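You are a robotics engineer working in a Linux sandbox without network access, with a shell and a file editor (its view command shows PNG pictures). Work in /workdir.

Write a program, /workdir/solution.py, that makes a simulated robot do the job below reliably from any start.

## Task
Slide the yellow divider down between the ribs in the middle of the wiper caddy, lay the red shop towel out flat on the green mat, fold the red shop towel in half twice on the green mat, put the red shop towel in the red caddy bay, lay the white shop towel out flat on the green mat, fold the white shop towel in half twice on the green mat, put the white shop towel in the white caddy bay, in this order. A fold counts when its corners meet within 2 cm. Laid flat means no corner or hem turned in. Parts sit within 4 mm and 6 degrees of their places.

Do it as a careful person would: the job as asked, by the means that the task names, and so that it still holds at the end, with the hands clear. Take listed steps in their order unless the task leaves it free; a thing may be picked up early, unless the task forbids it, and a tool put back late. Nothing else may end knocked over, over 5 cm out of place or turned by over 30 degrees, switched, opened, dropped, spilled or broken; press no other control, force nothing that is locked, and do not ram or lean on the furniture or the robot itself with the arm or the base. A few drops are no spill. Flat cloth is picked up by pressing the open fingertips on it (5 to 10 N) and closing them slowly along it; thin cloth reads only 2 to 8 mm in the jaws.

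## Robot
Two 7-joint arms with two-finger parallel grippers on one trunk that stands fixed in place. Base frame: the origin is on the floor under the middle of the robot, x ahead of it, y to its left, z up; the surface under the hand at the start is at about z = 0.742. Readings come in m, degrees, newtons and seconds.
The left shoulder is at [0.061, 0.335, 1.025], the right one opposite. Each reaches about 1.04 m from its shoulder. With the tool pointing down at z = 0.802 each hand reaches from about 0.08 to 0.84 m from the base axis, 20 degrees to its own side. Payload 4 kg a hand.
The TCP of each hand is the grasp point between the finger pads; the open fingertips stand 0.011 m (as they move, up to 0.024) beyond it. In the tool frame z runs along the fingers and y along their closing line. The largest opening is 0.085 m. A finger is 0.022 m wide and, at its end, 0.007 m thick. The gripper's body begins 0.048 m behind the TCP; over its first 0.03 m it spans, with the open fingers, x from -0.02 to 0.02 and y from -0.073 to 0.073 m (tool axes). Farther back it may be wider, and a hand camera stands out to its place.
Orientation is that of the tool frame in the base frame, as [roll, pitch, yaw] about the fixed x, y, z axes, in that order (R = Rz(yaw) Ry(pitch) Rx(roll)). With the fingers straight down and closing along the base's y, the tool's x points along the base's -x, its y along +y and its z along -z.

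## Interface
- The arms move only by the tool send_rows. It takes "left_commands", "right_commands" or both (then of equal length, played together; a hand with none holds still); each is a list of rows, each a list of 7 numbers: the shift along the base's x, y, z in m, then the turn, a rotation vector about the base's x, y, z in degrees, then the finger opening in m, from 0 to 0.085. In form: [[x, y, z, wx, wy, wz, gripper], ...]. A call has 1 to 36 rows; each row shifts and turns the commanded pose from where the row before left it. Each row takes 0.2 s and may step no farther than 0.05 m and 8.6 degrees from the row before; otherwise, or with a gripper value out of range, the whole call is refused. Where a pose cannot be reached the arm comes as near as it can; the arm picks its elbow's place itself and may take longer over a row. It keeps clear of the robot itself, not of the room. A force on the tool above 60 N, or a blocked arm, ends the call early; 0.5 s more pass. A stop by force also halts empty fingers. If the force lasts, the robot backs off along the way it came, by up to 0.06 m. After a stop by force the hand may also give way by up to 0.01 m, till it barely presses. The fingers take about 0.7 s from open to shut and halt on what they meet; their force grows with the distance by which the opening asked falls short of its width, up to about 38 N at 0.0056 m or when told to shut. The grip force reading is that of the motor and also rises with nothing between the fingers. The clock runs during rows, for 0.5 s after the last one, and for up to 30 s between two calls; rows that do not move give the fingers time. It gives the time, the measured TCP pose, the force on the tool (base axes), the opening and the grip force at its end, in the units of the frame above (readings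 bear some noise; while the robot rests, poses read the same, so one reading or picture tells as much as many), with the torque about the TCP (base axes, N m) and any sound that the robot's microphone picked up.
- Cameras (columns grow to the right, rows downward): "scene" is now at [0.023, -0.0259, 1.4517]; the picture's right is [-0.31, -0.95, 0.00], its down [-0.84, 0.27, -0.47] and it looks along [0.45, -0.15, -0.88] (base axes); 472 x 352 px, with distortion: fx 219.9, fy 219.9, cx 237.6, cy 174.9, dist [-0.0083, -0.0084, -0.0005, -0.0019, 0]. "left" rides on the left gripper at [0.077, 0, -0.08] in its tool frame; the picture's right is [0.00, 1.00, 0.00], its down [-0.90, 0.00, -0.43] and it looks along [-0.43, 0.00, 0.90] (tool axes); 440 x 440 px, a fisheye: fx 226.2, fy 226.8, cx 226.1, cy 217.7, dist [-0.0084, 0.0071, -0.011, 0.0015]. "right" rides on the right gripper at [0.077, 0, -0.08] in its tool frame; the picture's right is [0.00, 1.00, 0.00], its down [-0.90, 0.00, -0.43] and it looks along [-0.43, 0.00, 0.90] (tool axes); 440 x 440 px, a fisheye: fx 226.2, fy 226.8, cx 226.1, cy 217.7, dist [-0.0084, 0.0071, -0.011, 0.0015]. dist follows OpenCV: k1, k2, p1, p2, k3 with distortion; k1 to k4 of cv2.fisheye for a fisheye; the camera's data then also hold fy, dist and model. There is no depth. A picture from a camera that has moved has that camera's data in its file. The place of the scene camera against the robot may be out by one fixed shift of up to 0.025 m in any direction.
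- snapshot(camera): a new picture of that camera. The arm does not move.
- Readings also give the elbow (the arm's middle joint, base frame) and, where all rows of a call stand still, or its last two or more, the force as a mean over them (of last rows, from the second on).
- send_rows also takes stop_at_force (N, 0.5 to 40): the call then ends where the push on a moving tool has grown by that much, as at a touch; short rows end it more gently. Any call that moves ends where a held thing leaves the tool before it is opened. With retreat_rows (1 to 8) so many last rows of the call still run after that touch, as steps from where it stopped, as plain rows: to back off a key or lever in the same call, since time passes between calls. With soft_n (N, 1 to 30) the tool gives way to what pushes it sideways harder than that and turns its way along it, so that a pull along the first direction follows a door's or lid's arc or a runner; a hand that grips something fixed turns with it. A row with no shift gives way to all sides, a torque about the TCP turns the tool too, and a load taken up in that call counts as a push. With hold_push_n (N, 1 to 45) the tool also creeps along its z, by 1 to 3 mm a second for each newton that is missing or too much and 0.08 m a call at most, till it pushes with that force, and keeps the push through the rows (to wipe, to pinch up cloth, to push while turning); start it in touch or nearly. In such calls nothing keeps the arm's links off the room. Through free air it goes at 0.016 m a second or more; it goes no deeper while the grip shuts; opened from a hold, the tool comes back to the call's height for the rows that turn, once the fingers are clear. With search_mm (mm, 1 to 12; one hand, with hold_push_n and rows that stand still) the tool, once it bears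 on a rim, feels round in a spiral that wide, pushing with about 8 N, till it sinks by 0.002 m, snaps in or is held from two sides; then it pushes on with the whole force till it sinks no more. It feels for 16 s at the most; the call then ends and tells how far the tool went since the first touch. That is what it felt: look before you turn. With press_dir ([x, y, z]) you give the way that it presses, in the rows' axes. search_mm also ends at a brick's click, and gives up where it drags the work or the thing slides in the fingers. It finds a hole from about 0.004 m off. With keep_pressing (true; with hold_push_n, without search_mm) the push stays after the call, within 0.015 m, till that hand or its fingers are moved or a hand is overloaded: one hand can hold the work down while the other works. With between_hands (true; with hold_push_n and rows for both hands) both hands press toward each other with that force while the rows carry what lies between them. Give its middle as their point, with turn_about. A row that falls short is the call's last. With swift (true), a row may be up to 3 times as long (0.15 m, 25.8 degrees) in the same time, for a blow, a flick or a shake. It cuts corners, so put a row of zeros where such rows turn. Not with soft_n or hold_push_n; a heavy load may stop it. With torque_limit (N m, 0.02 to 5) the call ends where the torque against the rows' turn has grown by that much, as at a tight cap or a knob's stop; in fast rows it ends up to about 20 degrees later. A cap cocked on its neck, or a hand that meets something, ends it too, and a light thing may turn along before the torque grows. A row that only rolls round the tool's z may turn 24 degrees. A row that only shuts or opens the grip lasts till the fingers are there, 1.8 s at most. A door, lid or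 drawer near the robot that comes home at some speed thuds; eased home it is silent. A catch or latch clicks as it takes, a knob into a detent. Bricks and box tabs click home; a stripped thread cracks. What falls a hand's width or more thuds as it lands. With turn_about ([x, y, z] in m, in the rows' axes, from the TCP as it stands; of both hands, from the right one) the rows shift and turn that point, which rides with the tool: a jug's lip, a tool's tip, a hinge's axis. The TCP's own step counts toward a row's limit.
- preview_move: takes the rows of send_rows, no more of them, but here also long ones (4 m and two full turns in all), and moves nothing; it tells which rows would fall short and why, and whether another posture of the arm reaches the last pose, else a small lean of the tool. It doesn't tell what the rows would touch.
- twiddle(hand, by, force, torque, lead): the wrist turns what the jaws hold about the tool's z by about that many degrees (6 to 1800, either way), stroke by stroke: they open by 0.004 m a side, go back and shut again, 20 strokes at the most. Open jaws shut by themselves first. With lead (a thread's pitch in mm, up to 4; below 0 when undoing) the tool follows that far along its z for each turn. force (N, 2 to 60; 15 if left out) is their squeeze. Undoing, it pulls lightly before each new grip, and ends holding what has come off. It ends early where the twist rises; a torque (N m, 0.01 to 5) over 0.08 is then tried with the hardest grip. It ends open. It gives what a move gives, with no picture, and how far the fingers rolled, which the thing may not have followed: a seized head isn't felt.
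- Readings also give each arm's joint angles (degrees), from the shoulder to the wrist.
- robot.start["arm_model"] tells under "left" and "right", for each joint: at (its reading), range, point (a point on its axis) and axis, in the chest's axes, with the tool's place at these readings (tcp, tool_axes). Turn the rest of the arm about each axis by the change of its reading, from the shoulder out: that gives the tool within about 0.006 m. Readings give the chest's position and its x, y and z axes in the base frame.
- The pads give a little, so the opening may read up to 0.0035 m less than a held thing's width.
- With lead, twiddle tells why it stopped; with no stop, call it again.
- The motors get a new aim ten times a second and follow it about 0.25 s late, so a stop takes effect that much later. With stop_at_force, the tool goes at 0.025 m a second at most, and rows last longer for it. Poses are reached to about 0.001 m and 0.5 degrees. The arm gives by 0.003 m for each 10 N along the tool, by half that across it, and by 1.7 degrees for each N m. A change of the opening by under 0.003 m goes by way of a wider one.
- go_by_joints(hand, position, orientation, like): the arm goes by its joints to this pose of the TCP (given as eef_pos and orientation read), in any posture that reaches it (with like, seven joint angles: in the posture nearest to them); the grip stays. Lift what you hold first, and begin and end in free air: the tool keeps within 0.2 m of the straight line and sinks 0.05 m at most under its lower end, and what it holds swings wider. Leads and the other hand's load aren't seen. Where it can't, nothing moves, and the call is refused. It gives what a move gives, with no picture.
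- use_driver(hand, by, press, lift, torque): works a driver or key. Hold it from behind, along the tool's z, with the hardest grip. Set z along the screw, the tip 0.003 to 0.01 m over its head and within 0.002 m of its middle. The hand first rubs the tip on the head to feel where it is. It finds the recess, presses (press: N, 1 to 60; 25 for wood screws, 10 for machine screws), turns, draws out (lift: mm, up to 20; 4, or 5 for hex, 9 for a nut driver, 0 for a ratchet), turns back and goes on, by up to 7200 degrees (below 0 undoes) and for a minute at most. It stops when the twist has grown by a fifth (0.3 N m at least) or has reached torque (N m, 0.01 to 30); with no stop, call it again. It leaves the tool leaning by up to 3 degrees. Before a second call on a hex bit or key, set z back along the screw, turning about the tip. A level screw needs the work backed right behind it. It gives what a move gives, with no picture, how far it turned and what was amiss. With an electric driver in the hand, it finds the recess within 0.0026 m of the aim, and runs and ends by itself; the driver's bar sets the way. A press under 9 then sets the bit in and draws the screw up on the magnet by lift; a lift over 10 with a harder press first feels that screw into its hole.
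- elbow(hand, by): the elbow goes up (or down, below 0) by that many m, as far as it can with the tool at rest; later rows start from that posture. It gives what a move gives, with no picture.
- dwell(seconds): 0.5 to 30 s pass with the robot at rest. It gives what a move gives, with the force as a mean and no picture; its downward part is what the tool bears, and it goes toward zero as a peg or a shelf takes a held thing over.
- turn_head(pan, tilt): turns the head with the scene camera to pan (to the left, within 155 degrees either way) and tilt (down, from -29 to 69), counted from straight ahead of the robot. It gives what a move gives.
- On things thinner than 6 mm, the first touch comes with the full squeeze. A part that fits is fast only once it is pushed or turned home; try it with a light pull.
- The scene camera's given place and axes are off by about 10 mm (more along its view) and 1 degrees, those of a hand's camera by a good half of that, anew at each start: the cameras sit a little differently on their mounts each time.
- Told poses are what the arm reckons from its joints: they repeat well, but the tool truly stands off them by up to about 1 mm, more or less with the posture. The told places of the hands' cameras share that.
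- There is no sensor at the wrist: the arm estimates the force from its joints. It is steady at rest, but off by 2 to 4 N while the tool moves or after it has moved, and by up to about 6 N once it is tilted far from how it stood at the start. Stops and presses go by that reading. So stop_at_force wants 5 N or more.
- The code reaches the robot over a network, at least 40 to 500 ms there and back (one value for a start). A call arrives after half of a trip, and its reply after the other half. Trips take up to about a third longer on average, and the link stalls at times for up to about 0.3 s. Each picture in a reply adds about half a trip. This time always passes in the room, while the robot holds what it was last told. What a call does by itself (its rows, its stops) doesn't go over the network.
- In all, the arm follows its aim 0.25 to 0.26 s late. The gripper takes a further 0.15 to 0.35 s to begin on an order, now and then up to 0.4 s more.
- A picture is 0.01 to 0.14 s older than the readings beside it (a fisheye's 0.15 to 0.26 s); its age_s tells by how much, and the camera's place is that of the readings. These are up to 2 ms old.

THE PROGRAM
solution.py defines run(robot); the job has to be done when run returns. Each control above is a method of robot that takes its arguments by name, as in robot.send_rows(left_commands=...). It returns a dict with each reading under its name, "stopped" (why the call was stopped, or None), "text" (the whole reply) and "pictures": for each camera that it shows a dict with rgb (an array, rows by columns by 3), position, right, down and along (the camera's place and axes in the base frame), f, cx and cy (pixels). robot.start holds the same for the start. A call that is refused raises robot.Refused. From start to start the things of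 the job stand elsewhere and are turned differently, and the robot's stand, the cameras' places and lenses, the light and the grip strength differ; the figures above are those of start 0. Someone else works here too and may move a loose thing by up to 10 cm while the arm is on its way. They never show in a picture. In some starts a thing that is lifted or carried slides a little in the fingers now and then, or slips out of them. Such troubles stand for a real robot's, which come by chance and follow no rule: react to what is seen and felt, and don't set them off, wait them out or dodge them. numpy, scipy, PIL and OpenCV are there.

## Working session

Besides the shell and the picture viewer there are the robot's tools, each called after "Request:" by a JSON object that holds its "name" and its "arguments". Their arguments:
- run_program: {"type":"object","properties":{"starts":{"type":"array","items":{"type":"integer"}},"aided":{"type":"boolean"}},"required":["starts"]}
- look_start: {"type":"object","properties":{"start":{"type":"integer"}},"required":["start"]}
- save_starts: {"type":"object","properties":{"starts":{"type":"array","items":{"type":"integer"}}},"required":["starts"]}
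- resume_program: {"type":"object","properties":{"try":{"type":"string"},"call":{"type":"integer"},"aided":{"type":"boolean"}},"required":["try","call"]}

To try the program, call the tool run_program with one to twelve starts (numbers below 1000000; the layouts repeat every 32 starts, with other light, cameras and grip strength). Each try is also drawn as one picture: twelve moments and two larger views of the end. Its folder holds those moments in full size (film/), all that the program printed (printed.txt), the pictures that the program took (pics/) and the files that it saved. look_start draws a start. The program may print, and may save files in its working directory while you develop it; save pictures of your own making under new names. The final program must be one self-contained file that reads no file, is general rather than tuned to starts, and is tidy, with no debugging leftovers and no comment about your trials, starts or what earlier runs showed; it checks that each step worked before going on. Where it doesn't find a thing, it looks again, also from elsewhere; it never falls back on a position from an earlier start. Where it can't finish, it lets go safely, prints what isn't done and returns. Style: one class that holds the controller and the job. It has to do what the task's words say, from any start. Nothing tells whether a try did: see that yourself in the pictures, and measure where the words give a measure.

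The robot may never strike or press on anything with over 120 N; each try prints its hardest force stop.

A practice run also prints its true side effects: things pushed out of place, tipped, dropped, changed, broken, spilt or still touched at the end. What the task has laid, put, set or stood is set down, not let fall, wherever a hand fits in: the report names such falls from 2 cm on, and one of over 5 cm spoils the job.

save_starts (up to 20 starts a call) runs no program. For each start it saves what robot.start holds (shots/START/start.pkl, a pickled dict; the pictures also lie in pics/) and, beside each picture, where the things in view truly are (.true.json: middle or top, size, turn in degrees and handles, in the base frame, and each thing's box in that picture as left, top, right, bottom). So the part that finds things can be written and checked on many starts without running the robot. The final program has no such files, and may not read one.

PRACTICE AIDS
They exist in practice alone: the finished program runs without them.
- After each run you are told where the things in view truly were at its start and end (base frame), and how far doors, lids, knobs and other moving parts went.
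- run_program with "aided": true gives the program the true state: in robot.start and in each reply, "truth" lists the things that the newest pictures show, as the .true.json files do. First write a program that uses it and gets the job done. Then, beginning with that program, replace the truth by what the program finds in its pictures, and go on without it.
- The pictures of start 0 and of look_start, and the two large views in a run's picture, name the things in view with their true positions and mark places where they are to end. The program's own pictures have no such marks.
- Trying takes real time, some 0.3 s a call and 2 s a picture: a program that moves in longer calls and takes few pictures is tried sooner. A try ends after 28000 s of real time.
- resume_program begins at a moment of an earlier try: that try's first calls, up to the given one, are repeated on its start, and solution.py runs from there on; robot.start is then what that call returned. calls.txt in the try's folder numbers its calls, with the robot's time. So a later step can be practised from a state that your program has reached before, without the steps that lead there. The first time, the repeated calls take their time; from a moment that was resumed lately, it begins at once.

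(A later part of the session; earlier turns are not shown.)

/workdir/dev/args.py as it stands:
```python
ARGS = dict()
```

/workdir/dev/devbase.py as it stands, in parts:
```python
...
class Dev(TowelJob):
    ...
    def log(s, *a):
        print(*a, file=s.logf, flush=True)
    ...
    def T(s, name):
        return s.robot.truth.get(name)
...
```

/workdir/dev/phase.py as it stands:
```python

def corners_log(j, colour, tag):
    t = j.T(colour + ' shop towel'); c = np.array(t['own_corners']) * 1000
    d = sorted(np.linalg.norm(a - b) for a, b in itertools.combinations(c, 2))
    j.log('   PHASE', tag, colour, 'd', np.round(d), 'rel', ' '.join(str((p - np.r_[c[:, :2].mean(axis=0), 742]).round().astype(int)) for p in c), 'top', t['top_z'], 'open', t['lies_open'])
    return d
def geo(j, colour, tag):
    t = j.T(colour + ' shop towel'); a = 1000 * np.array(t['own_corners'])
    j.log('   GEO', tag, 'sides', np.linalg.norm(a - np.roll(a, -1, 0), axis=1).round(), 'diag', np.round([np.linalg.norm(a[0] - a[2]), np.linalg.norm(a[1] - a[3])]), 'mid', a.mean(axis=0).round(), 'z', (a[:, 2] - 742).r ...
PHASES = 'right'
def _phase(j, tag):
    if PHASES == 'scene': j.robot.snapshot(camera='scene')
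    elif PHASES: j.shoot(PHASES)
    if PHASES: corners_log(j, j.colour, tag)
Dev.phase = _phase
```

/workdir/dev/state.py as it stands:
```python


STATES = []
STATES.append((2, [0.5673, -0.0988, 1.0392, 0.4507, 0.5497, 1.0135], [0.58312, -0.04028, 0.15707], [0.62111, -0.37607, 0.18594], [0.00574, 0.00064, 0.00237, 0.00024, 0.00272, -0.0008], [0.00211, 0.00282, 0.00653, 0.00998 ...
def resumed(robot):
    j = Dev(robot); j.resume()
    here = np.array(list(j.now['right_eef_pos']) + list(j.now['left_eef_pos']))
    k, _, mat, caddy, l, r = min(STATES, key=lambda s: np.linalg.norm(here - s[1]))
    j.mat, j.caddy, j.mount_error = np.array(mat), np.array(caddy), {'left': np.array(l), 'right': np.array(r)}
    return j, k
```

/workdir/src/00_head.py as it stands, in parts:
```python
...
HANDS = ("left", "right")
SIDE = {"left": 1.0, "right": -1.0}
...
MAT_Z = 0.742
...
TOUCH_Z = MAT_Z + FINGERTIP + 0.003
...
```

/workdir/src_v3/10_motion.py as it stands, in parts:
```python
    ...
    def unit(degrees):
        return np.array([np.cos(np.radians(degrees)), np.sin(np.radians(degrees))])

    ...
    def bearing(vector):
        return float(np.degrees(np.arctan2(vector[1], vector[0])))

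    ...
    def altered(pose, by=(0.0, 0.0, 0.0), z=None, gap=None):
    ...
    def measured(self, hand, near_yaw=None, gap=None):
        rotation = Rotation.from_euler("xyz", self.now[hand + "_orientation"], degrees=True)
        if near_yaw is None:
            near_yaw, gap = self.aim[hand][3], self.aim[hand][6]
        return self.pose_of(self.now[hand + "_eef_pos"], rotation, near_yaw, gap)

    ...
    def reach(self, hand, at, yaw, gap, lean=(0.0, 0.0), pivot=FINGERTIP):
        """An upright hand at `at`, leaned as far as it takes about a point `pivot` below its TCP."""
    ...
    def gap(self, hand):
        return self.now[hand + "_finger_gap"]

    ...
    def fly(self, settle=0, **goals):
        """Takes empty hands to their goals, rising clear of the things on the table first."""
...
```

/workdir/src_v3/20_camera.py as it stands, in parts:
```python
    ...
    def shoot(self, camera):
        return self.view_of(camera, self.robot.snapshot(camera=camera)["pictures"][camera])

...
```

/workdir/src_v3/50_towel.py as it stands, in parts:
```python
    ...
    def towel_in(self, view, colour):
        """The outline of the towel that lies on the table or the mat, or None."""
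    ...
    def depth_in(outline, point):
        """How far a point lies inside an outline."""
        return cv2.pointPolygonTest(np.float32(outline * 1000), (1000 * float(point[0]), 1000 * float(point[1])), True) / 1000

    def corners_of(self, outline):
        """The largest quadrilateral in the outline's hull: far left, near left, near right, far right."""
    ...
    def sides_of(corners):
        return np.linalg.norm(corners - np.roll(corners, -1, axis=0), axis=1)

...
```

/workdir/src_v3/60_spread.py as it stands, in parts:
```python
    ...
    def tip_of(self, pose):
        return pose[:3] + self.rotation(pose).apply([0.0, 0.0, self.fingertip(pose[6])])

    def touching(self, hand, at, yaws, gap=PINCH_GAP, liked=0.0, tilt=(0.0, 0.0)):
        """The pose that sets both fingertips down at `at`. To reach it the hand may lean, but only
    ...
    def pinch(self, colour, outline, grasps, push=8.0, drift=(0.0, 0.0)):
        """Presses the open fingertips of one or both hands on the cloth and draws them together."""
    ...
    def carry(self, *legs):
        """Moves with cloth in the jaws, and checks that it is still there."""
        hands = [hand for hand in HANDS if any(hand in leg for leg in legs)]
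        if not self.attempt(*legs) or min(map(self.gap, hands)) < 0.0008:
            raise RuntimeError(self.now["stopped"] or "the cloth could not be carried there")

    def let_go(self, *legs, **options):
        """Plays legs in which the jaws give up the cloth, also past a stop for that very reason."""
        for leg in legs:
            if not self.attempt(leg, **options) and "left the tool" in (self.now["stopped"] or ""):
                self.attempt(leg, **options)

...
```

```bash
cd /workdir; cat dev/e22.py; echo ------; cat dev/e20.py; echo ------; cat dev/e14.py; echo -----; cat dev/f2lib.py; echo ----; cat v.sh last.sh mk.sh; ls runs | tail -50; ls dev
```

```text
def lay2(j, middle, along, turn, spacing, gap, drag=0.03, tilt=30.0, end_h=0.006):
    heading, drop = j.unit(along + 90), (TOWEL_SIDE - gap) / 2
    fold = middle + (TOWEL_SIDE / 4 - gap / 2) * heading
    def poses(ahead, height, tilt, opening=0.0):
        return {hand: j.reach(hand, [*(fold + ahead * heading + SIDE[hand] * spacing / 2 * j.unit(along)),
                                     TOUCH_Z + height], along - 90 + turn * SIDE[hand], opening, tilt * heading)
                for hand in HANDS}
    j.carry({**poses(-drop - drag, drop + 0.02, 0), "step": 0.025}, {"rows": 2})
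    j.phase('hanging')
    arc = [{**poses((drop + drag) * (np.sin(a) - 1), end_h + (drop - end_h) * np.cos(a), tilt * a / (np.pi / 2)), 'step': 0.015} for a in np.radians([0, 15, 30, 45, 60, 75, 90])]
    j.carry(*arc[:4])
    j.phase('half')
    j.carry(*arc[4:])
    j.phase('laid')
    j.let_go({**poses(0.0, end_h + 0.003, tilt, 0.021), "rows": 3, "ramp": True}, {**poses(0.028, 0.042, tilt, 0.021), "step": 0.01})

def f2(j, colour, o, gap=0.06, push=12.0, insets=(0.013, 0.018), stretch=0.004, bearing=90.0, place=None, shift=(0.0, 0.0), stages=(), splay=0.0, gap_r=None, plain=False, **lay):
    c = j.corners_of(o); sides = j.sides_of(c)
    middles = ((c + np.roll(c, -1, axis=0)) / 2)[int(sides[1::2].sum() > sides[::2].sum())::2]
    ends = sorted(middles, key=lambda point: -point[1])
    ends = [e + s * j.unit(147) for e, s in zip(ends, shift)]
    along = j.bearing(ends[0] - ends[1])
    def state(tag):
        j.shoot('left')
        l, r = (j.tip_of(j.measured(h)) for h in HANDS)
        b = j.bearing(l - r)
        a = np.array(j.T(colour + ' shop towel')['own_corners']) - l
        u, v = 1000 * a[:, :2] @ j.unit(b + 90), 1000 * a[:, :2] @ j.unit(b)
        d = max(np.linalg.norm(p - q) for p, q in itertools.combinations(a, 2))
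        j.log('  STATE', tag, 'head', u.round(), 'out', v.round(), 'z', (1000 * a[:, 2]).round(), 'max %.0f' % (1000 * d), 'b %.1f' % b, 'sp %.0f' % (1000 * np.linalg.norm(l - r)), 'gaps %.1f %.1f' % (1000 * j.gap('left'), 1000 * j.gap('right')))
    grasps = {}
    for hand, end, inset in zip(HANDS, ends, insets):
        at = end + (j.depth_in(o, end) - inset) * SIDE[hand] * j.unit(along)
        grasps[hand] = j.touching(hand, at, [along - 90 + 270 * SIDE[hand]], gap if hand == 'left' or gap_r is None else gap_r, liked=-splay)
    spacing = np.linalg.norm(j.tip_of(grasps['left'])[:2] - j.tip_of(grasps['right'])[:2])
    if stages:
        j.fly(**{h: j.altered(p, by=[0, 0, 0.02]) for h, p in grasps.items()})
        j.move({**grasps, 'step': 0.007})
        j.attempt({**grasps, 'rows': 4}, hold_push_n=push); state('down')
        for g in stages:
            j.attempt({**j.raised(HANDS, 0.0, g), 'rows': max(2, int((j.aim['left'][6] - g) / 0.005)), 'ramp': True}, {'rows': 1}, hold_push_n=push); state(f'gap {g}')
        j.squeeze({h: j.aim[h] for h in HANDS}, push, (0.0, 0.0))
    elif plain:
        j.fly(**{h: j.altered(p, by=[0, 0, 0.02]) for h, p in grasps.items()})
        j.move({**grasps, 'step': 0.007})
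        j.attempt({**grasps, 'rows': 4}, hold_push_n=push); state('down')
        j.attempt({**j.raised(HANDS, 0.0, 0.0), 'rows': int(gap / 0.007), 'ramp': True}, {'rows': 2}, hold_push_n=push)
        j.log('STATE closed', j.gap('left'), j.now['left_grasp_force'], j.gap('right'), j.now['right_grasp_force'])
        for h in HANDS: j.aim[h][6] = 0.0
    else:
        j.pinch(colour, o, grasps, push)
    state('pinched')
    j.carry({**j.raised(HANDS, 0.03), "step": 0.01})
    if stages: state('30')
    j.carry({**j.raised(HANDS, 0.06), "step": 0.015})
    j.phase = state
    lay2(j, j.on_mat(0.0, 0.02) if place is None else place, bearing, 270, spacing + stretch, gap, **lay)

def run(robot):
    j, k = resumed(robot)
    j.colour = colour = 'red'
    j.log('STATE', ARGS)
    try:
        o = j.towel_in(j.shoot('right'), colour)
        if 'margin' in ARGS:
            m = ARGS.pop('margin')
            far_left, near_left, near_right, far_right = j.corners_of(o)
            ends = [e + m / 2 * j.unit(0.0) for e in ((far_left + near_left) / 2, (far_right + near_right) / 2)]
            spacing = j.lift_by_line(colour, o, ends, (0.014, 0.014), 90, PINCH_GAP, FOLD_PUSH)
            j.phase = lambda tag: None
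            lay2(j, j.strip_place(), j.mat[2] + STRIP_BEARING, 90, spacing + 0.008, PINCH_GAP, drag=0.02)
            o = j.locate_towel(colour, j.strip_place()); corners_log(j, colour, 'F1')
        f2(j, colour, o, **ARGS)
        j.fly(**{h: j.altered(j.aim[h], z=MAT_Z + 0.15) for h in HANDS}); j.shoot('right'); corners_log(j, colour, 'F2')
    except Exception:
        j.log(traceback.format_exc())
------

def run(robot):
    j, k = resumed(robot)
    j.colour = colour = 'red'
    try:
        o = j.locate_towel(colour, j.towel_place()); geo(j, colour, 'start')
        c = j.corners_of(o)
        j.log('diags', np.linalg.norm(c[0] - c[2]), np.linalg.norm(c[1] - c[3]))
        j.pull_apart(c[[0, 2]] if np.linalg.norm(c[0] - c[2]) < np.linalg.norm(c[1] - c[3]) else c[[1, 3]], 0.428)
        o = j.locate_towel(colour, j.towel_place()); geo(j, colour, 'short')
        j.fold_once(colour, o)
        o = j.locate_towel(colour, j.strip_place()); corners_log(j, colour, 'F1')
        j.fold_again(colour, o)
        o = j.locate_towel(colour, j.quarter_place()); corners_log(j, colour, 'F2')
        j.stow(colour, o)
        j.look('right', j.looking_at('right', j.bay(colour), 0.25)); corners_log(j, colour, 'stowed')
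    except Exception:
        j.log(traceback.format_exc())
------


import random
G = globals()
def vary(j, **choices):
    picked = {k: random.choice(v) for k, v in choices.items()}
    G.update(picked); j.log('   VAR', picked)
def wrap(name, **choices):
    base = getattr(TowelJob, name)
    def f(s, *a, **k):
        if choices: vary(s, **choices)
        s.log('   DO', name, *[x for x in a if isinstance(x, int)])
        if s.robot.t > LIMIT: raise TimeoutError
        return base(s, *a, **k)
    setattr(Dev, name, f)
def spans(j, colour, o, tag):
    c = np.array(j.T(colour + ' shop towel')['own_corners'])
    d = sorted(1000 * np.linalg.norm(a - b) for a, b in itertools.combinations(c, 2))
    j.log('   FOLD', tag, np.round(d[:2] if tag == 1 else d), 'sides', (1000 * j.sides_of(j.corners_of(o))).round(), 'box', (1000 * j.box_of(o)[1]).round(), 'area %.3f' % (j.area_of(o) / TOWEL_SIDE ** 2))
    return d
LIMIT = 430
wrap('hang_and_lay', TAIL=[0.010, 0.018], LANDING=[(30.0, 0.004), (30.0, 0.0), (0.0, 0.01)])
wrap('fold_once', FOLD_PUSH=[12])
wrap('fold_again', STACK_PUSH=[28], STACK_GAP=[0.05, 0.062], OUTER=[True, False])
wrap('stow', STOW=[(0.045, 0.008, 12.0), (0.06, 0.008, 20.0), (0.06, -0.004, 30.0)])
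wrap('drag'); wrap('shake_out')
Dev.unevenness = lambda s, o: s.log('   unevenness =', TowelJob.unevenness(s, o)) or TowelJob.unevenness(s, o) / 1.2
def run(robot):
    j = Dev(robot)
    k = which(robot)
    colours = ['red', 'white'][::1 if k % 2 == 0 else -1]
    try:
        j.find_mat()
        for h in HANDS: j.unwind(h)
        for h in HANDS: j.calibrate(h)
        j.locate_caddy()
        for colour in colours:
            place, way = None, 1
            while True:
                o = j.spread(colour, place, way)
                place, way = j.towel_place(), -1
                try:
                    j.fold_once(colour, o)
                    o = j.locate_towel(colour, place)
                    if spans(j, colour, o, 1)[1] > 30: continue
                    j.fold_again(colour, o)
                    o = j.locate_towel(colour, place)
                    if spans(j, colour, o, 2)[-1] > 45: continue
                    j.stow(colour, o)
                    j.look('right', j.looking_at('right', j.caddy, 0.28)); j.tw(colour, 'stowed'); spans(j, colour, o, 3)
                    break
                except RuntimeError as e:
                    j.log('   TROUBLE', e); j.give_up_cloth()
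        j.log('DONE')
    except Exception:
        j.log(traceback.format_exc())
    j.fly(**{h: j.parking(h) for h in HANDS})
-----

def truth(j, colour, tag, cam='scene'):
    if cam == 'scene': j.robot.snapshot(camera='scene')
    else: j.shoot(cam)
    t = j.T(colour + ' shop towel'); c = np.array(t['own_corners'])
    d = sorted(1000 * np.linalg.norm(a - b) for a, b in itertools.combinations(c, 2))
    tip = j.tip_of(j.measured('right'))
    j.log('   PHASE', tag, 'max %.0f' % d[-1], 'rel tip', ' '.join(str((1000 * (p - [tip[0], tip[1], MAT_Z])).round().astype(int)) for p in c), 'tipz %.0f' % (1000 * (tip[2] - MAT_Z)), 'top', t['top_z'], 'open', t['lies_open'])
    return c

def fold2(j, colour, outline, gap=0.07, push=20.0, shift=(0.0, 0.0), tilt=35.0, end_h=0.008, place=None, pull=0.0, drag=0.0):
    h = 'right'
    c = j.corners_of(outline)
    along = j.bearing(c[0] + c[1] - c[2] - c[3])
    at = j.box_of(outline)[0] + shift[0] * j.unit(along - 90) + shift[1] * j.unit(along)
    grasp = j.touching(h, at, [along - 90], gap)
    j.pinch(colour, outline, {h: grasp}, push)
    truth(j, colour, 'pinched', h)
    drop = (TOWEL_SIDE - gap) / 2
    heading = j.mat[2] - 90
    place = (j.on_mat(0.0, 0.0) if place is None else place) + (0.075 - gap / 2) * j.unit(heading)
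    def pose(ahead, height, lean=0.0, gap=0.0):
        return {h: j.reach(h, [*(place + ahead * j.unit(heading)), TOUCH_Z + height], j.mat[2], gap, lean * j.unit(heading))}
    j.carry({**j.raised([h], drop + 0.03), 'step': 0.02}, {**pose(-drop - 0.022 - drag, drop + 0.03), 'step': 0.02}, {'rows': 3})
    truth(j, colour, 'hanging', h)
    j.carry({**pose(-drop - 0.012 - pull - drag, drop + 0.002), 'step': 0.02}, {**pose(-drop / 2 - pull - drag / 2, drop / 2 + 0.01, tilt / 2), 'step': 0.015})
    truth(j, colour, 'half', h)
    j.carry({**pose(-0.015, 0.025, tilt), 'step': 0.015}, {**pose(0.0, end_h, tilt), 'step': 0.01})
    truth(j, colour, 'laid', h)
    j.let_go({**pose(0.0, end_h + 0.003, tilt, 0.022), 'rows': 3, 'ramp': True})
    j.let_go({**pose(0.045 * np.sin(np.radians(tilt + 10)), end_h + 0.003 + 0.045 * np.cos(np.radians(tilt + 10)), tilt, 0.022), 'step': 0.01})

def stow2(j, colour, outline, gap=0.045, beyond=0.008, push=12.0, tilt=30.0, end_tilt=15.0, over=0.055, aside=0.0):
    h = 'right'
    _, _, near, far = j.corners_of(outline)
    outward = j.bearing(far - near) - 90
    fold = (near + far) / 2 + aside * j.unit(outward + 90)
    at = fold + (j.depth_in(outline, fold) + beyond - gap / 2) * j.unit(outward)
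    grasp = j.touching(h, at, [outward + 90], gap, tilt=3.0 * j.unit(outward))
    j.pinch(colour, outline, {h: grasp}, push, -(gap / 2 - 0.003) * j.unit(outward))
    truth(j, colour, 'taken', h)
    heading = j.nearest_turn(j.caddy[2], -90.0, 90)
    bay = j.caddy[:2] + BAY_OFFSET * (1 if colour == 'red' else -1) * j.unit(j.caddy[2])
    def pose(ahead, height, lean=0.0, gap=0.0):
        return {h: j.reach(h, [*(bay + ahead * j.unit(heading)), TOUCH_Z + height], heading + 90, gap, lean * j.unit(heading))}
    here = j.tip_of(j.aim[h])[:2]
    first = j.reach(h, [*(here + 0.02 * j.unit(outward)), TOUCH_Z + 0.012], j.aim[h][3], 0.0, tilt * j.unit(outward))
    j.carry({h: first, 'step': 0.01}, {**pose(-0.17, 0.015, tilt), 'step': 0.015})
    truth(j, colour, 'lined', h)
    j.carry({**pose(-0.145, over, tilt), 'step': 0.015}, {**pose(-0.08, over, tilt), 'step': 0.015})
    truth(j, colour, 'over', h)
    j.carry({**pose(0.0, over - 0.01, tilt), 'step': 0.015})
    truth(j, colour, 'middle', h)
    end = 0.085 - gap + beyond
    j.carry({**pose(end, 0.02, end_tilt), 'step': 0.01}, {**pose(end + 0.005, 0.008, end_tilt), 'step': 0.01})
    truth(j, colour, 'laid', h)
    j.let_go({**pose(end + 0.005, 0.01, end_tilt, 0.022), 'rows': 3, 'ramp': True})
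    truth(j, colour, 'opened', h)
    j.let_go({**pose(end + 0.025, 0.06, end_tilt, 0.022), 'step': 0.01})
    j.look(h, j.looking_at(h, bay, 0.25))
    truth(j, colour, 'stowed')

def truth1(j, colour, tag, cam='scene'):
    if cam == 'scene': j.robot.snapshot(camera='scene')
    else: j.shoot(cam)
    t = j.T(colour + ' shop towel'); c = np.array(t['own_corners'])
    out = ''
    for h in HANDS:
        tip = j.tip_of(j.measured(h))
        mine = [p for p in c if (p[1] - c[:, 1].mean()) * SIDE[h] > 0]
        out += f' | {h[0]} ' + ' '.join(str((1000 * (p - [tip[0], tip[1], MAT_Z])).round().astype(int)) for p in mine) + ' d=%.0f z=%.0f' % (1000 * np.linalg.norm(mine[0] - mine[-1]), 1000 * (tip[2] - MAT_Z))
    j.log('   PHASE', tag, out, 'spacing %.0f' % (1000 * j.spacing_of({h: j.measured(h) for h in HANDS})), 'top', t['top_z'])
    return c

def fold1(j, colour, outline, gap=0.045, push=10.0, inset=0.014, tilt=30.0, end_h=0.005, stretch=0.0, way=-1, pull=0.0, cam='scene'):
    corners = j.corners_of(outline)
    ends = (corners[0] + corners[1]) / 2, (corners[3] + corners[2]) / 2
    along = j.bearing(ends[0] - ends[1])
    grasps = {}
    for hand, end in zip(HANDS, ends):
        at = end + (j.depth_in(outline, end) - inset) * SIDE[hand] * j.unit(along)
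        grasps[hand] = j.touching(hand, at, [along - 90 + 90 * SIDE[hand]], gap)
    spacing = j.spacing_of(grasps)
    j.pinch(colour, outline, grasps, push)
    truth1(j, colour, 'pinched', cam)
    drop = (TOWEL_SIDE - gap) / 2
    base = 0.575 - j.towel_place()[0] + way * (0.075 - gap / 2)
    def pose(ahead, height, lean=0.0, gap=0.0):
        return {h: j.altered(p, gap=gap) for h, p in j.pair_at(base + way * ahead, height, spacing, way * lean).items()}
    j.carry({**j.raised(HANDS, 0.08), 'step': 0.02}, {**pose(-drop - 0.022, drop + 0.025), 'step': 0.02}, {'rows': 3})
    truth1(j, colour, 'hanging', cam)
    if stretch:
        spacing += stretch
        j.attempt({**pose(-drop - 0.022, drop + 0.025), 'step': 0.002}, stop_at_force=6)
        spacing = j.spacing_of(j.aim) - 0.002
        truth1(j, colour, 'stretched', cam)
    j.carry({**pose(-drop - 0.012 - pull, drop + 0.002), 'step': 0.02}, {**pose(-drop / 2 - pull, drop / 2 + 0.01, tilt / 2), 'step': 0.015})
    truth1(j, colour, 'half', cam)
    j.carry({**pose(-0.015, 0.025, tilt), 'step': 0.015}, {**pose(0.0, end_h, tilt), 'step': 0.01})
    truth1(j, colour, 'laid', cam)
    j.let_go({**pose(0.0, end_h + 0.003, tilt, 0.02), 'rows': 3, 'ramp': True},
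             {**pose(0.04 * np.sin(np.radians(tilt + 10)), end_h + 0.003 + 0.04 * np.cos(np.radians(tilt + 10)), tilt, 0.02), 'step': 0.01})
    truth1(j, colour, 'withdrawn', cam)

def geo(j, colour, tag):
    j.robot.snapshot(camera='scene')
    t = j.T(colour + ' shop towel'); a = 1000 * np.array(t['own_corners'])
    j.log('   GEO', tag, 'sides', np.linalg.norm(a - np.roll(a, -1, 0), axis=1).round(), 'diag', np.round([np.linalg.norm(a[0] - a[2]), np.linalg.norm(a[1] - a[3])]), 'mid', a.mean(axis=0).round(), 'z', (a[:, 2] - 742).round(), 'top', t['top_z'], 'open', t['lies_open'])

def iron(j, colour, ends, stroke, push, inset=0.035):
    along = j.unit(j.bearing(ends[0] - ends[1]))
    def poses(out):
        return {h: j.touching(h, e + SIDE[h] * (out - inset) * along, [90 * SIDE[h]], 0.0) for h, e in zip(HANDS, ends)}
    j.fly(**{h: j.altered(p, by=[0, 0, 0.03]) for h, p in poses(0.0).items()})
    j.move({**poses(0.0), 'step': 0.01})
    j.attempt({**poses(0.0), 'rows': 4}, {**poses(stroke), 'step': 0.002}, {'rows': 1}, hold_push_n=push)
    geo(j, colour, f'pulled {stroke} {push}')
    j.move({**j.raised(HANDS, 0.03), 'step': 0.01})
    geo(j, colour, 'released')
----
#!/bin/bash
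cd /workdir; echo "ARGS = dict($1)" > dev/args.py; ./mk.sh dev/state.py dev/phase.py dev/${2:-e22}.py dev/args.py
#!/bin/bash
cd /workdir; date; d=$(ls runs | tail -n 1); cut -c1-330 runs/$d/log.txt | grep 'STATE\|PHASE\|!!\|Error\|line \|squeeze'; python3 hv.py $d ${1:-state,look} ${2:-5}
#!/bin/bash
# mk.sh experiment-files...
cd /workdir; cat src/[0-8]*.py dev/devbase.py dev/which.py "$@" > solution.py; python3 -m py_compile solution.py; date
017_start2
017_start23
017_start3
017_start6
017_start8
017_start9
018_start4
019_start4
020_start4
021_start4
022_start4
023_start0
023_start1
023_start14
023_start15
023_start18
023_start2
023_start21
023_start23
023_start3
023_start6
023_start8
023_start9
024_start0
025_start0
025_start1
025_start14
025_start15
025_start18
025_start2
025_start21
025_start23
025_start3
025_start6
025_start8
025_start9
026_start4
027_start2
028_start2
029_start2
030_start2
031_start2
032_start2
033_start2
034_start2
035_start2
036_start2
037_start2
038_start2
039_start2
args.py
cam.py
colors.py
devbase.py
e1.py
e10.py
e11.py
e12.py
e13.py
e14.py
e15.py
e16.py
e17.py
e18.py
e19.py
e2.py
e20.py
e21.py
e22.py
e23.py
e24.py
e3.py
e4.py
e5.py
e6.py
e7.py
e8.py
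e9.py
f2lib.py
lib0.py
off.py
phase.py
reach.py
state.py
which.py
```

```bash
cd /workdir; cat hv.py ov.py zoom.py st.py sm.sh; ls runs/039_start2; cat runs/039_start2/printed.txt | head -50; cat shots/2/pics/000_scene.true.json | head -80
```

```text
# hv.py run_dir pattern cols [crop] : contact sheet of the saved hand views
import sys; sys.path.insert(0,'/workdir/dev')
from off import *
d,pat,cols=sys.argv[1],sys.argv[2],int(sys.argv[3])
ims=[];lab=[]
for f in sorted(glob.glob(f'/workdir/runs/{d}/v*.pkl')):
    if not any(p in f for p in pat.split(',')): continue
    v=pickle.load(open(f,'rb')); im=np.asarray(v['rgb'])
    if 'look' in f: im=cv2.resize(im[0:300,70:370],(380,380),interpolation=cv2.INTER_CUBIC)
    else: im=im[60:440,30:410]
    ims.append(im); lab.append(f.split('/v')[-1][:4])
sheet(ims,cols,labels=lab)
# ov.py run pattern : enlarged top views with true corners and later fingertips
import sys; sys.path.insert(0,'/workdir/dev')
from off import *
d,pat=sys.argv[1],sys.argv[2]
fs=sorted(glob.glob(f'/workdir/runs/{d}/v*.pkl'))
ims=[]
for i,f in enumerate(fs):
    if not any(p in f for p in pat.split(',')): continue
    j,v=loadv(f)
    name='red shop towel'
    c=np.array(v['truth'][name]['own_corners'])
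    ctr=np.array(v['truth'][name]['middle'])[:2] if 'middle' in v['truth'][name] else c[:,:2].mean(0)
    cell=0.0005; half=0.2
    rgb,seen,pl=j.top_view(v,ctr,half,MAT_Z+0.003,cell)
    im=np.clip(rgb*1.3,0,255).astype(np.uint8)[::-1,::-1].copy()
    px=lambda p:(int((ctr[1]+half-p[1])/cell),int((ctr[0]+half-p[0])/cell))
    for k,p in enumerate(c): cv2.circle(im,px(p),3,(255,255,0),-1); cv2.putText(im,str(k),(px(p)[0]+8*k,px(p)[1]-6),0,0.5,(255,255,0))
    if i+1<len(fs):
        n=pickle.load(open(fs[i+1],'rb'))
        for h in HANDS:
            a=n['aim'][h]; t=j.tip_of(a)
            for s in (-1,1):
                q=t[:2]+s*a[6]/2*j.unit(a[3]+90)
                cv2.line(im,px(q+0.011*j.unit(a[3])),px(q-0.011*j.unit(a[3])),(0,255,255),2)
            cv2.circle(im,px(t),3,(0,255,255),-1)
    ims.append(im)
sheet(ims,2)
import sys; sys.path.insert(0,'/workdir/dev')
from off import *
d=sys.argv[1]; ims=[];lab=[]
for f in sorted(glob.glob(f'/workdir/runs/{d}/v*state*.pkl')):
    v=pickle.load(open(f,'rb')); im=np.asarray(v['rgb'])
    ims.append(cv2.resize(im[190:320,136:316],None,fx=3,fy=3,interpolation=cv2.INTER_CUBIC)); lab.append(f.split('/v')[-1][:4])
sheet(ims,3,labels=lab)
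# st.py run start call : writes dev/state.py with what the program knew at that call
import sys,glob,pickle,numpy as np
out='\n\nSTATES = []\n'
for a in sys.argv[1:]:
    run,s,call=a.split(':')
    fs=[f for f in sorted(glob.glob(f'/workdir/runs/{run}_start{s}/v*.pkl')) if int(f.split('/v')[-1][:4])<=int(call)+1]
    d=pickle.load(open(fs[-1],'rb'))
    L=lambda x: None if x is None else np.round(x,5).tolist()
    out+=f"STATES.append(({s}, {d['now']['right_eef_pos']+d['now']['left_eef_pos']}, {L(d['mat'])}, {L(d['caddy'])}, {L(d['mount']['left'])}, {L(d['mount']['right'])}))\n"
out+='''def resumed(robot):
    j = Dev(robot); j.resume()
    here = np.array(list(j.now['right_eef_pos']) + list(j.now['left_eef_pos']))
    k, _, mat, caddy, l, r = min(STATES, key=lambda s: np.linalg.norm(here - s[1]))
    j.mat, j.caddy, j.mount_error = np.array(mat), np.array(caddy), {'left': np.array(l), 'right': np.array(r)}
    return j, k
'''
open('/workdir/dev/state.py','w').write(out)
#!/bin/bash
# sm.sh run [starts] : one line per start
r=$1; shift; ss="$@"; [ -z "$ss" ] && ss=$(ls -d runs/${r}_start* | sed 's/.*start//' | sort -n)
for s in $ss; do echo -n "== $s "; python3 - runs/${r}_start$s/log.txt <<'P'
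import re,sys
out='';n=0
for l in open(sys.argv[1]):
    m=re.match(r'\[(\d+)\]',l)
    if m: n=m.group(1)
    if 'TRUTH seen' in l: out+=' |'+n+' '+re.search(r'open ([\d.]+)',l).group(1).lstrip('0')
    elif 'unevenness' in l:
        u=float(l.split('=')[-1])
        if u<4: out+=' u%.1f'%u
    elif l.startswith('   DO '): out+=' '+{'hang_and_lay':'H','drag':'D','shake_out':'K','fold_once':'F1','fold_again':'F2','stow':'S'}.get(l.split()[1],l.split()[1])+''.join(l.split()[2:]).replace('-1','-').replace('1','+')
    elif l.startswith('   FOLD '): out+=' '+re.sub(r'\s+',' ',l.split('FOLD')[1].split('sides')[0].replace('.','')).strip()[2:]
    elif 'TROUBLE' in l or re.match(r'\w+Error:|DONE',l): out+=' <'+l.strip()[:70]+'>'
    if '!!' in l and 'changed by as much' not in l: out+=' !'+n+('lost' if 'left the tool' in l else 'reach' if 'out of reach' in l else '')
print(out)
P
done
calls.txt
film
film.png
log.txt
pics
printed.txt
solution.py
v0001_right_run.pkl
v0005_left_state.pkl
v0006_right_state.pkl
v0008_left_state.pkl
v0009_right_state.pkl
v0011_left_state.pkl
v0012_right_state.pkl
v0014_left_state.pkl
v0015_right_state.pkl
v0017_left_state.pkl
v0018_right_state.pkl
{"time_s": 0.0, "things": [{"name": "yellow divider", "centre": [0.848, -0.038, 0.774], "size": [0.194, 0.006, 0.06], "yaw": -89.0, "tilt": 0, "foot_top_z": [0.744, 0.804], "box": [221, 132, 261, 142]}, {"name": "red shop towel", "centre": [0.525, 0.362, 0.754], "corners": [[0.45, 0.425, 0.747], [0.473, 0.281, 0.749], [0.622, 0.301, 0.741], [0.58, 0.447, 0.741]], "top_z": 0.783, "own_corners": [[0.45, 0.425, 0.747], [0.475, 0.34, 0.766], [0.622, 0.301, 0.741], [0.58, 0.447, 0.741]], "lies_open": 0.27, "box": [123, 178, 167, 212]}, {"name": "green mat", "top": [0.583, -0.04, 0.742], "size": [0.396, 0.36],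 "yaw": -90.0}, {"name": "red caddy bay", "top": [0.72, -0.375, 0.744], "size": [0.192, 0.188], "yaw": -90.0}, {"name": "white shop towel", "centre": [0.758, 0.326, 0.751], "corners": [[0.669, 0.398, 0.753], [0.697, 0.214, 0.742], [0.844, 0.247, 0.741], [0.837, 0.413, 0.745]], "top_z": 0.773, "own_corners": [[0.697, 0.214, 0.742], [0.844, 0.247, 0.741], [0.828, 0.402, 0.74], [0.708, 0.394, 0.759]], "lies_open": 0.33, "box": [146, 140, 187, 169]}, {"name": "white caddy bay", "top": [0.52, -0.375, 0.744], "size": [0.192, 0.188], "yaw": -90.0}, {"name": "wiper caddy", "centre": [0.62, -0.375, 0.762], "size": [0.204, 0.4, 0.045], "yaw": -90.0, "tilt": 0, "foot_top_z": [0.74, 0.785], "box": [291, 139, 359, 217]}]}
```

```bash
cd /workdir; grep -l -i "corner" dev/e*.py | head -30; for f in 8 9 10 11 12 13 15 16 17 18 19 21 23; do echo "--- e$f: $(grep -c . dev/e$f.py) lines: $(grep '^def ' dev/e$f.py | tr '\n' ' ' | cut -c1-260)"; done; cat dev/off.py
```

```text
dev/e10.py
dev/e11.py
dev/e12.py
dev/e13.py
dev/e14.py
dev/e17.py
dev/e18.py
dev/e19.py
dev/e20.py
dev/e21.py
dev/e22.py
dev/e23.py
dev/e24.py
dev/e5.py
dev/e9.py
--- e8: 26 lines: def run(robot): 
--- e9: 39 lines: def test_pinch(j, colour, hand, at, yaw, gap, push, lean): def run(robot): 
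--- e10: 57 lines: def snap(j, tag): def pair(j, ahead, height, spacing, yaw, gap=0.0): def pass_x(j, colour, outline, way, gap, back): def pass_y(j, colour, outline, way, gap): def run(robot): 
--- e11: 46 lines: def snap(j, cam, tag): def two_hand(j, colour, o, gap, push): def one_hand(j, colour, o, gap, push): def run(robot): 
--- e12: 68 lines: def snap(j, cam, tag): def two_hand(j, colour, o, gap, push): def one_hand(j, colour, o, gap, push): def scan(j): def run(robot): 
--- e13: 31 lines: def truth(j, colour): def test_pinch(j, colour, hand, at, yaw, gap, push, lean, step): def run(robot): 
--- e15: 25 lines: def run(robot): 
--- e16: 10 lines: def run(robot): 
--- e17: 10 lines: def run(robot): 
--- e18: 13 lines: def run(robot): 
--- e19: 17 lines: def run(robot): 
--- e21: 32 lines: def run(robot): 
--- e23: 33 lines: def run(robot): 
"""Offline access to the job class."""
import glob, pickle, sys, numpy as np, cv2
np.set_printoptions(precision=4, suppress=True, linewidth=200)
ns={}
exec(compile(''.join(open(f).read() for f in sorted(glob.glob('/workdir/src/[0-8]*.py'))),'src','exec'),ns)
globals().update({k:v for k,v in ns.items() if not k.startswith('__')})
class R: pass
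def job(start=0):
    r=R(); r.start=pickle.load(open(f'/workdir/shots/{start}/start.pkl','rb')); return TowelJob(r)
def loadv(path):
    d=pickle.load(open(path,'rb')); j=job(); j.mount_error=dict(d['mount']); j.mat=d['mat']; j.caddy=d['caddy']; j.now=d['now']; j.aim=d['aim']
    return j,j.view_of(d['camera'],d)
def sheet(ims,cols,size=None,out='/workdir/pics/m.png',labels=None):
    ims=[np.clip(i,0,255).astype(np.uint8) for i in ims]
    if size: ims=[cv2.resize(i,(size,int(size*i.shape[0]/i.shape[1])),interpolation=cv2.INTER_AREA if i.shape[1]>size else cv2.INTER_CUBIC) for i in ims]
    h=max(i.shape[0] for i in ims); w=max(i.shape[1] for i in ims)
    W=np.zeros((h*((len(ims)+cols-1)//cols),w*cols,3),np.uint8)
    for k,i in enumerate(ims):
        i=np.ascontiguousarray(i)
        if labels: cv2.putText(i,str(labels[k]),(2,12),0,0.42,(255,255,0),1,cv2.LINE_AA)
        W[h*(k//cols):h*(k//cols)+i.shape[0],w*(k%cols):w*(k%cols)+i.shape[1]]=i
    cv2.imwrite(out,W[:,:,::-1])
```

```bash
cd /workdir; cat > dev/e25.py <<'E'

def classic(j, colour, o, gap=0.045, beyond=0.006, push=12.0, insets=(0.016, 0.02), tilt=35.0, short=0.04, apex=0.085, lean0=3.0, open_to=0.03, drift=True, stretch=0.002, end_h=0.012):
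    c = j.corners_of(o)
    c = min((np.roll(c, -k, axis=0) for k in range(4)), key=lambda c: (c[2] + c[3] - c[0] - c[1]) @ -j.unit(147))
    # c[0], c[1]: moving end; c[2], c[3]: still end
    if (c[0] - c[1]) @ j.unit(57) < 0: c = c[[1, 0, 3, 2]]
    move = {'left': c[0], 'right': c[1]}; still = {'left': c[3], 'right': c[2]}
    along = j.bearing(c[0] - c[1]); heading = j.unit(along + 90)
    along2 = j.bearing(c[3] - c[2]); heading2 = j.unit(along2 + 90)
    j.log('STATE along', along, along2, j.sides_of(c))
    def state(tag):
        j.shoot('left')
        a = np.array(j.T(colour + ' shop towel')['own_corners'])
        u, v = 1000 * (a[:, :2] - c[3]) @ heading2, 1000 * (a[:, :2] - c[3]) @ j.unit(along2)
        l = j.tip_of(j.measured('left'))
        d = max(np.linalg.norm(p - q) for p, q in itertools.combinations(a, 2))
        j.log('  STATE', tag, 'head', u.round(), 'out', v.round(), 'z', (1000 * a[:, 2] - 742).round(), 'max %.0f' % (1000 * d), 'tip', np.round([1000 * (l[:2] - c[3]) @ heading2, 1000 * (l[:2] - c[3]) @ j.unit(along2), 1000 * l[2] - 742]), 'gaps %.1f %.1f' % (1000 * j.gap('left'), 1000 * j.gap('right')))
    grasps, starts, ends = {}, {}, {}
    for hand, inset in zip(HANDS, insets):
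        edge = move[hand] - SIDE[hand] * inset * j.unit(along)
        edge = edge - j.depth_in(o, edge) * heading if abs(j.depth_in(o, edge)) < 0.006 else edge
        at = edge + (gap / 2 - beyond) * heading
        grasps[hand] = j.touching(hand, at, [along - 90 + 270 * SIDE[hand]], gap, tilt=-lean0 * heading)
        ends[hand] = still[hand] - SIDE[hand] * (inset - stretch) * j.unit(along2) - short * heading2
    j.pinch(colour, o, grasps, push, (gap / 2 - 0.003) * heading * drift)
    starts = {h: j.tip_of(j.aim[h])[:2] for h in HANDS}
    state('pinched')
    def poses(s, height, lean, opening=0.0, more=0.0):
        a = along + s * (along2 - along)
        return {h: j.reach(h, [*(starts[h] + s * (ends[h] - starts[h]) + more * heading2), TOUCH_Z + height], a - 90 + 270 * SIDE[h], opening, lean * j.unit(a + 90)) for h in HANDS}
    j.carry({**poses(0.04, 0.025, 0), 'step': 0.01}, {**poses(0.2, 0.7 * apex, 0), 'step': 0.015}, {**poses(0.45, apex, 5), 'step': 0.015})
    state('top')
    j.carry({**poses(0.62, 0.9 * apex, 0.5 * tilt), 'step': 0.015}, {**poses(0.85, 0.55 * apex, 0.85 * tilt), 'step': 0.015}, {**poses(1.0, end_h, tilt), 'step': 0.01})
    state('laid')
    j.let_go({**poses(1.0, end_h + 0.006, tilt, open_to), 'rows': 4, 'ramp': True})
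    state('opened')
    j.let_go({**poses(1.0, end_h + 0.012, tilt, open_to, 0.03), 'step': 0.008})
    state('drawn')
    j.let_go({**poses(1.0, end_h + 0.05, tilt, open_to, 0.06), 'step': 0.01})
    state('out')

def run(robot):
    j, k = resumed(robot)
    j.colour = colour = 'red'
    j.log('STATE', ARGS)
    try:
        o = j.towel_in(j.shoot('right'), colour)
        classic(j, colour, o, **ARGS)
        j.fly(**{h: j.altered(j.aim[h], z=MAT_Z + 0.15) for h in HANDS}); j.shoot('right'); corners_log(j, colour, 'F2')
    except Exception:
        j.log(traceback.format_exc())
E
./v.sh "" e25
```

```text
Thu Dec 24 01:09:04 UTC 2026
```

Request:
{"name": "resume_program", "arguments": {"try": "032_start2", "call": 112, "aided": true}}

```text
start 2: the program ran to its end; ended at 322 s after 21 calls; force stops 0; side effects: none; picture: runs/040_start2/film.png
truly, at the start (base frame, m): yellow divider middle [0.848, -0.038, 0.774], turned -89.0 degrees; red shop towel middle [0.525, 0.362, 0.754], its own corners [[0.45, 0.425, 0.747], [0.475, 0.34, 0.766], [0.622, 0.301, 0.741], [0.58, 0.447, 0.741]], 27% lying open; green mat top [0.583, -0.04, 0.742], turned -90.0 degrees; red caddy bay top [0.72, -0.375, 0.744], turned -90.0 degrees; white shop towel middle [0.758, 0.326, 0.751], its own corners [[0.697, 0.214, 0.742], [0.844, 0.247, 0.741], [0.828, 0.402, 0.74], [0.708, 0.394, 0.759]], 33% lying open; white caddy bay top [0.52, -0.375, 0.744], turned -90.0 degrees; wiper caddy middle [0.62, -0.375, 0.762], turned -90.0 degrees
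truly, at the end (base frame, m): yellow divider middle [0.848, -0.038, 0.774], turned -89.0 degrees; red shop towel middle [0.502, -0.001, 0.75], its own corners [[0.482, 0.087, 0.743], [0.56, 0.018, 0.755], [0.554, 0.026, 0.752], [0.481, 0.089, 0.744]], 22% lying open; green mat top [0.583, -0.04, 0.742], turned -90.0 degrees; red caddy bay top [0.72, -0.375, 0.744], turned -90.0 degrees; white shop towel middle [0.758, 0.326, 0.751], its own corners [[0.701, 0.207, 0.741], [0.844, 0.247, 0.741], [0.828, 0.402, 0.74], [0.707, 0.394, 0.76]], 34% lying open; white caddy bay top [0.52, -0.375, 0.744], turned -90.0 degrees; divider rest middle [0.848, -0.038, 0.751], turned -89.0 degrees; wiper caddy middle [0.62, -0.375, 0.762], turned -90.0 degrees
```

```bash
cd /workdir; ./last.sh state,run 4
```

```text
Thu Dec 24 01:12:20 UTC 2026
STATE {}
STATE along 58.425243045485566 59.36535000318892 [0.1454 0.292  0.1433 0.2943]
[5] t=297.6 squeeze<pinch | l13 [0.6466, -0.0383, 0.7693] F=[2.7, -3.7, 11.3] gap=5.2 g=8.0 j7=-88 | r13 [0.6444, -0.1589, 0.7674] F=[2.6, 1.0, 13.6] gap=5.2 g=4.8 j7=-122
[6] t=298.5 let_go<squeeze | l2 [0.645, -0.0374, 0.7695] F=[2.1, -3.9, 6.8] gap=5.2 g=7.6 j7=-88 | r2 [0.6418, -0.1578, 0.7674] F=[2.4, 1.5, 4.7] gap=5.2 g=4.1 j7=-122
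[7] t=306.0 squeeze<pinch | l4 [0.645, -0.0377, 0.7701] F=[-0.9, -1.2, -1.1] gap=3.6 g=32.0 j7=-88 | r4 [0.6419, -0.1574, 0.7684] F=[0.1, 1.0, -2.7] gap=2.9 g=4.4 j7=-122
[8] t=308.0 squeeze<pinch | r4 [0.6379, -0.1606, 0.7676] F=[2.0, 2.8, 5.2] gap=2.0 g=41.8 j7=-123
  STATE pinched head [  -7. -261. -258.   -6.] out [  1. -15. -10.   2.] z [1. 1. 1. 2.] max 255 tip [-203.  -26.    4.] gaps 3.6 2.0
  STATE top head [  -4. -143. -168.   -3.] out [  0. -30. -14.   1.] z [ 1. 24. 54.  2.] max 173 tip [-124.  -18.   78.] gaps 3.6 2.0
  STATE laid head [  0. -98. -86.   2.] out [ -1. -18. -15.   0.] z [ 1. 13. 12.  2.] max 103 tip [-40. -14.  15.] gaps 3.6 2.0
  STATE opened head [   0. -102.  -93.    2.] out [ -1. -21. -17.   0.] z [ 1. 13. 10.  2.] max 107 tip [-40. -14.  22.] gaps 30.4 30.4
  STATE drawn head [   0. -102.  -93.    2.] out [ -1. -21. -17.   0.] z [ 1. 13. 10.  2.] max 107 tip [-10. -14.  27.] gaps 30.4 30.4
[18] t=320.9 let_go<classic | l5 [0.4566, 0.0865, 0.811] F=[0.6, -1.1, -3.0] gap=30.4 g=0.1 j7=-82 | r5 [0.4025, -0.0096, 0.8078] F=[0.4, 0.4, -1.6] gap=30.4 g=0.0 j7=-125 !! right hand out of reach, approached as far as the arm can: row 3 (row 3: the arm would meet the robot's body; short by 0.005 m and 0.0 degrees)
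  STATE out head [   0. -102.  -93.    2.] out [ -1. -21. -17.   0.] z [ 1. 13. 10.  2.] max 107 tip [  9. -14.  50.] gaps 30.4 30.4
   PHASE F2 red d [  2.  10.  95.  97. 105. 107.] rel [-37  32   1] [ 41 -37  13] [ 35 -29  10] [-38  34   2] top 0.774 open 0.22
```

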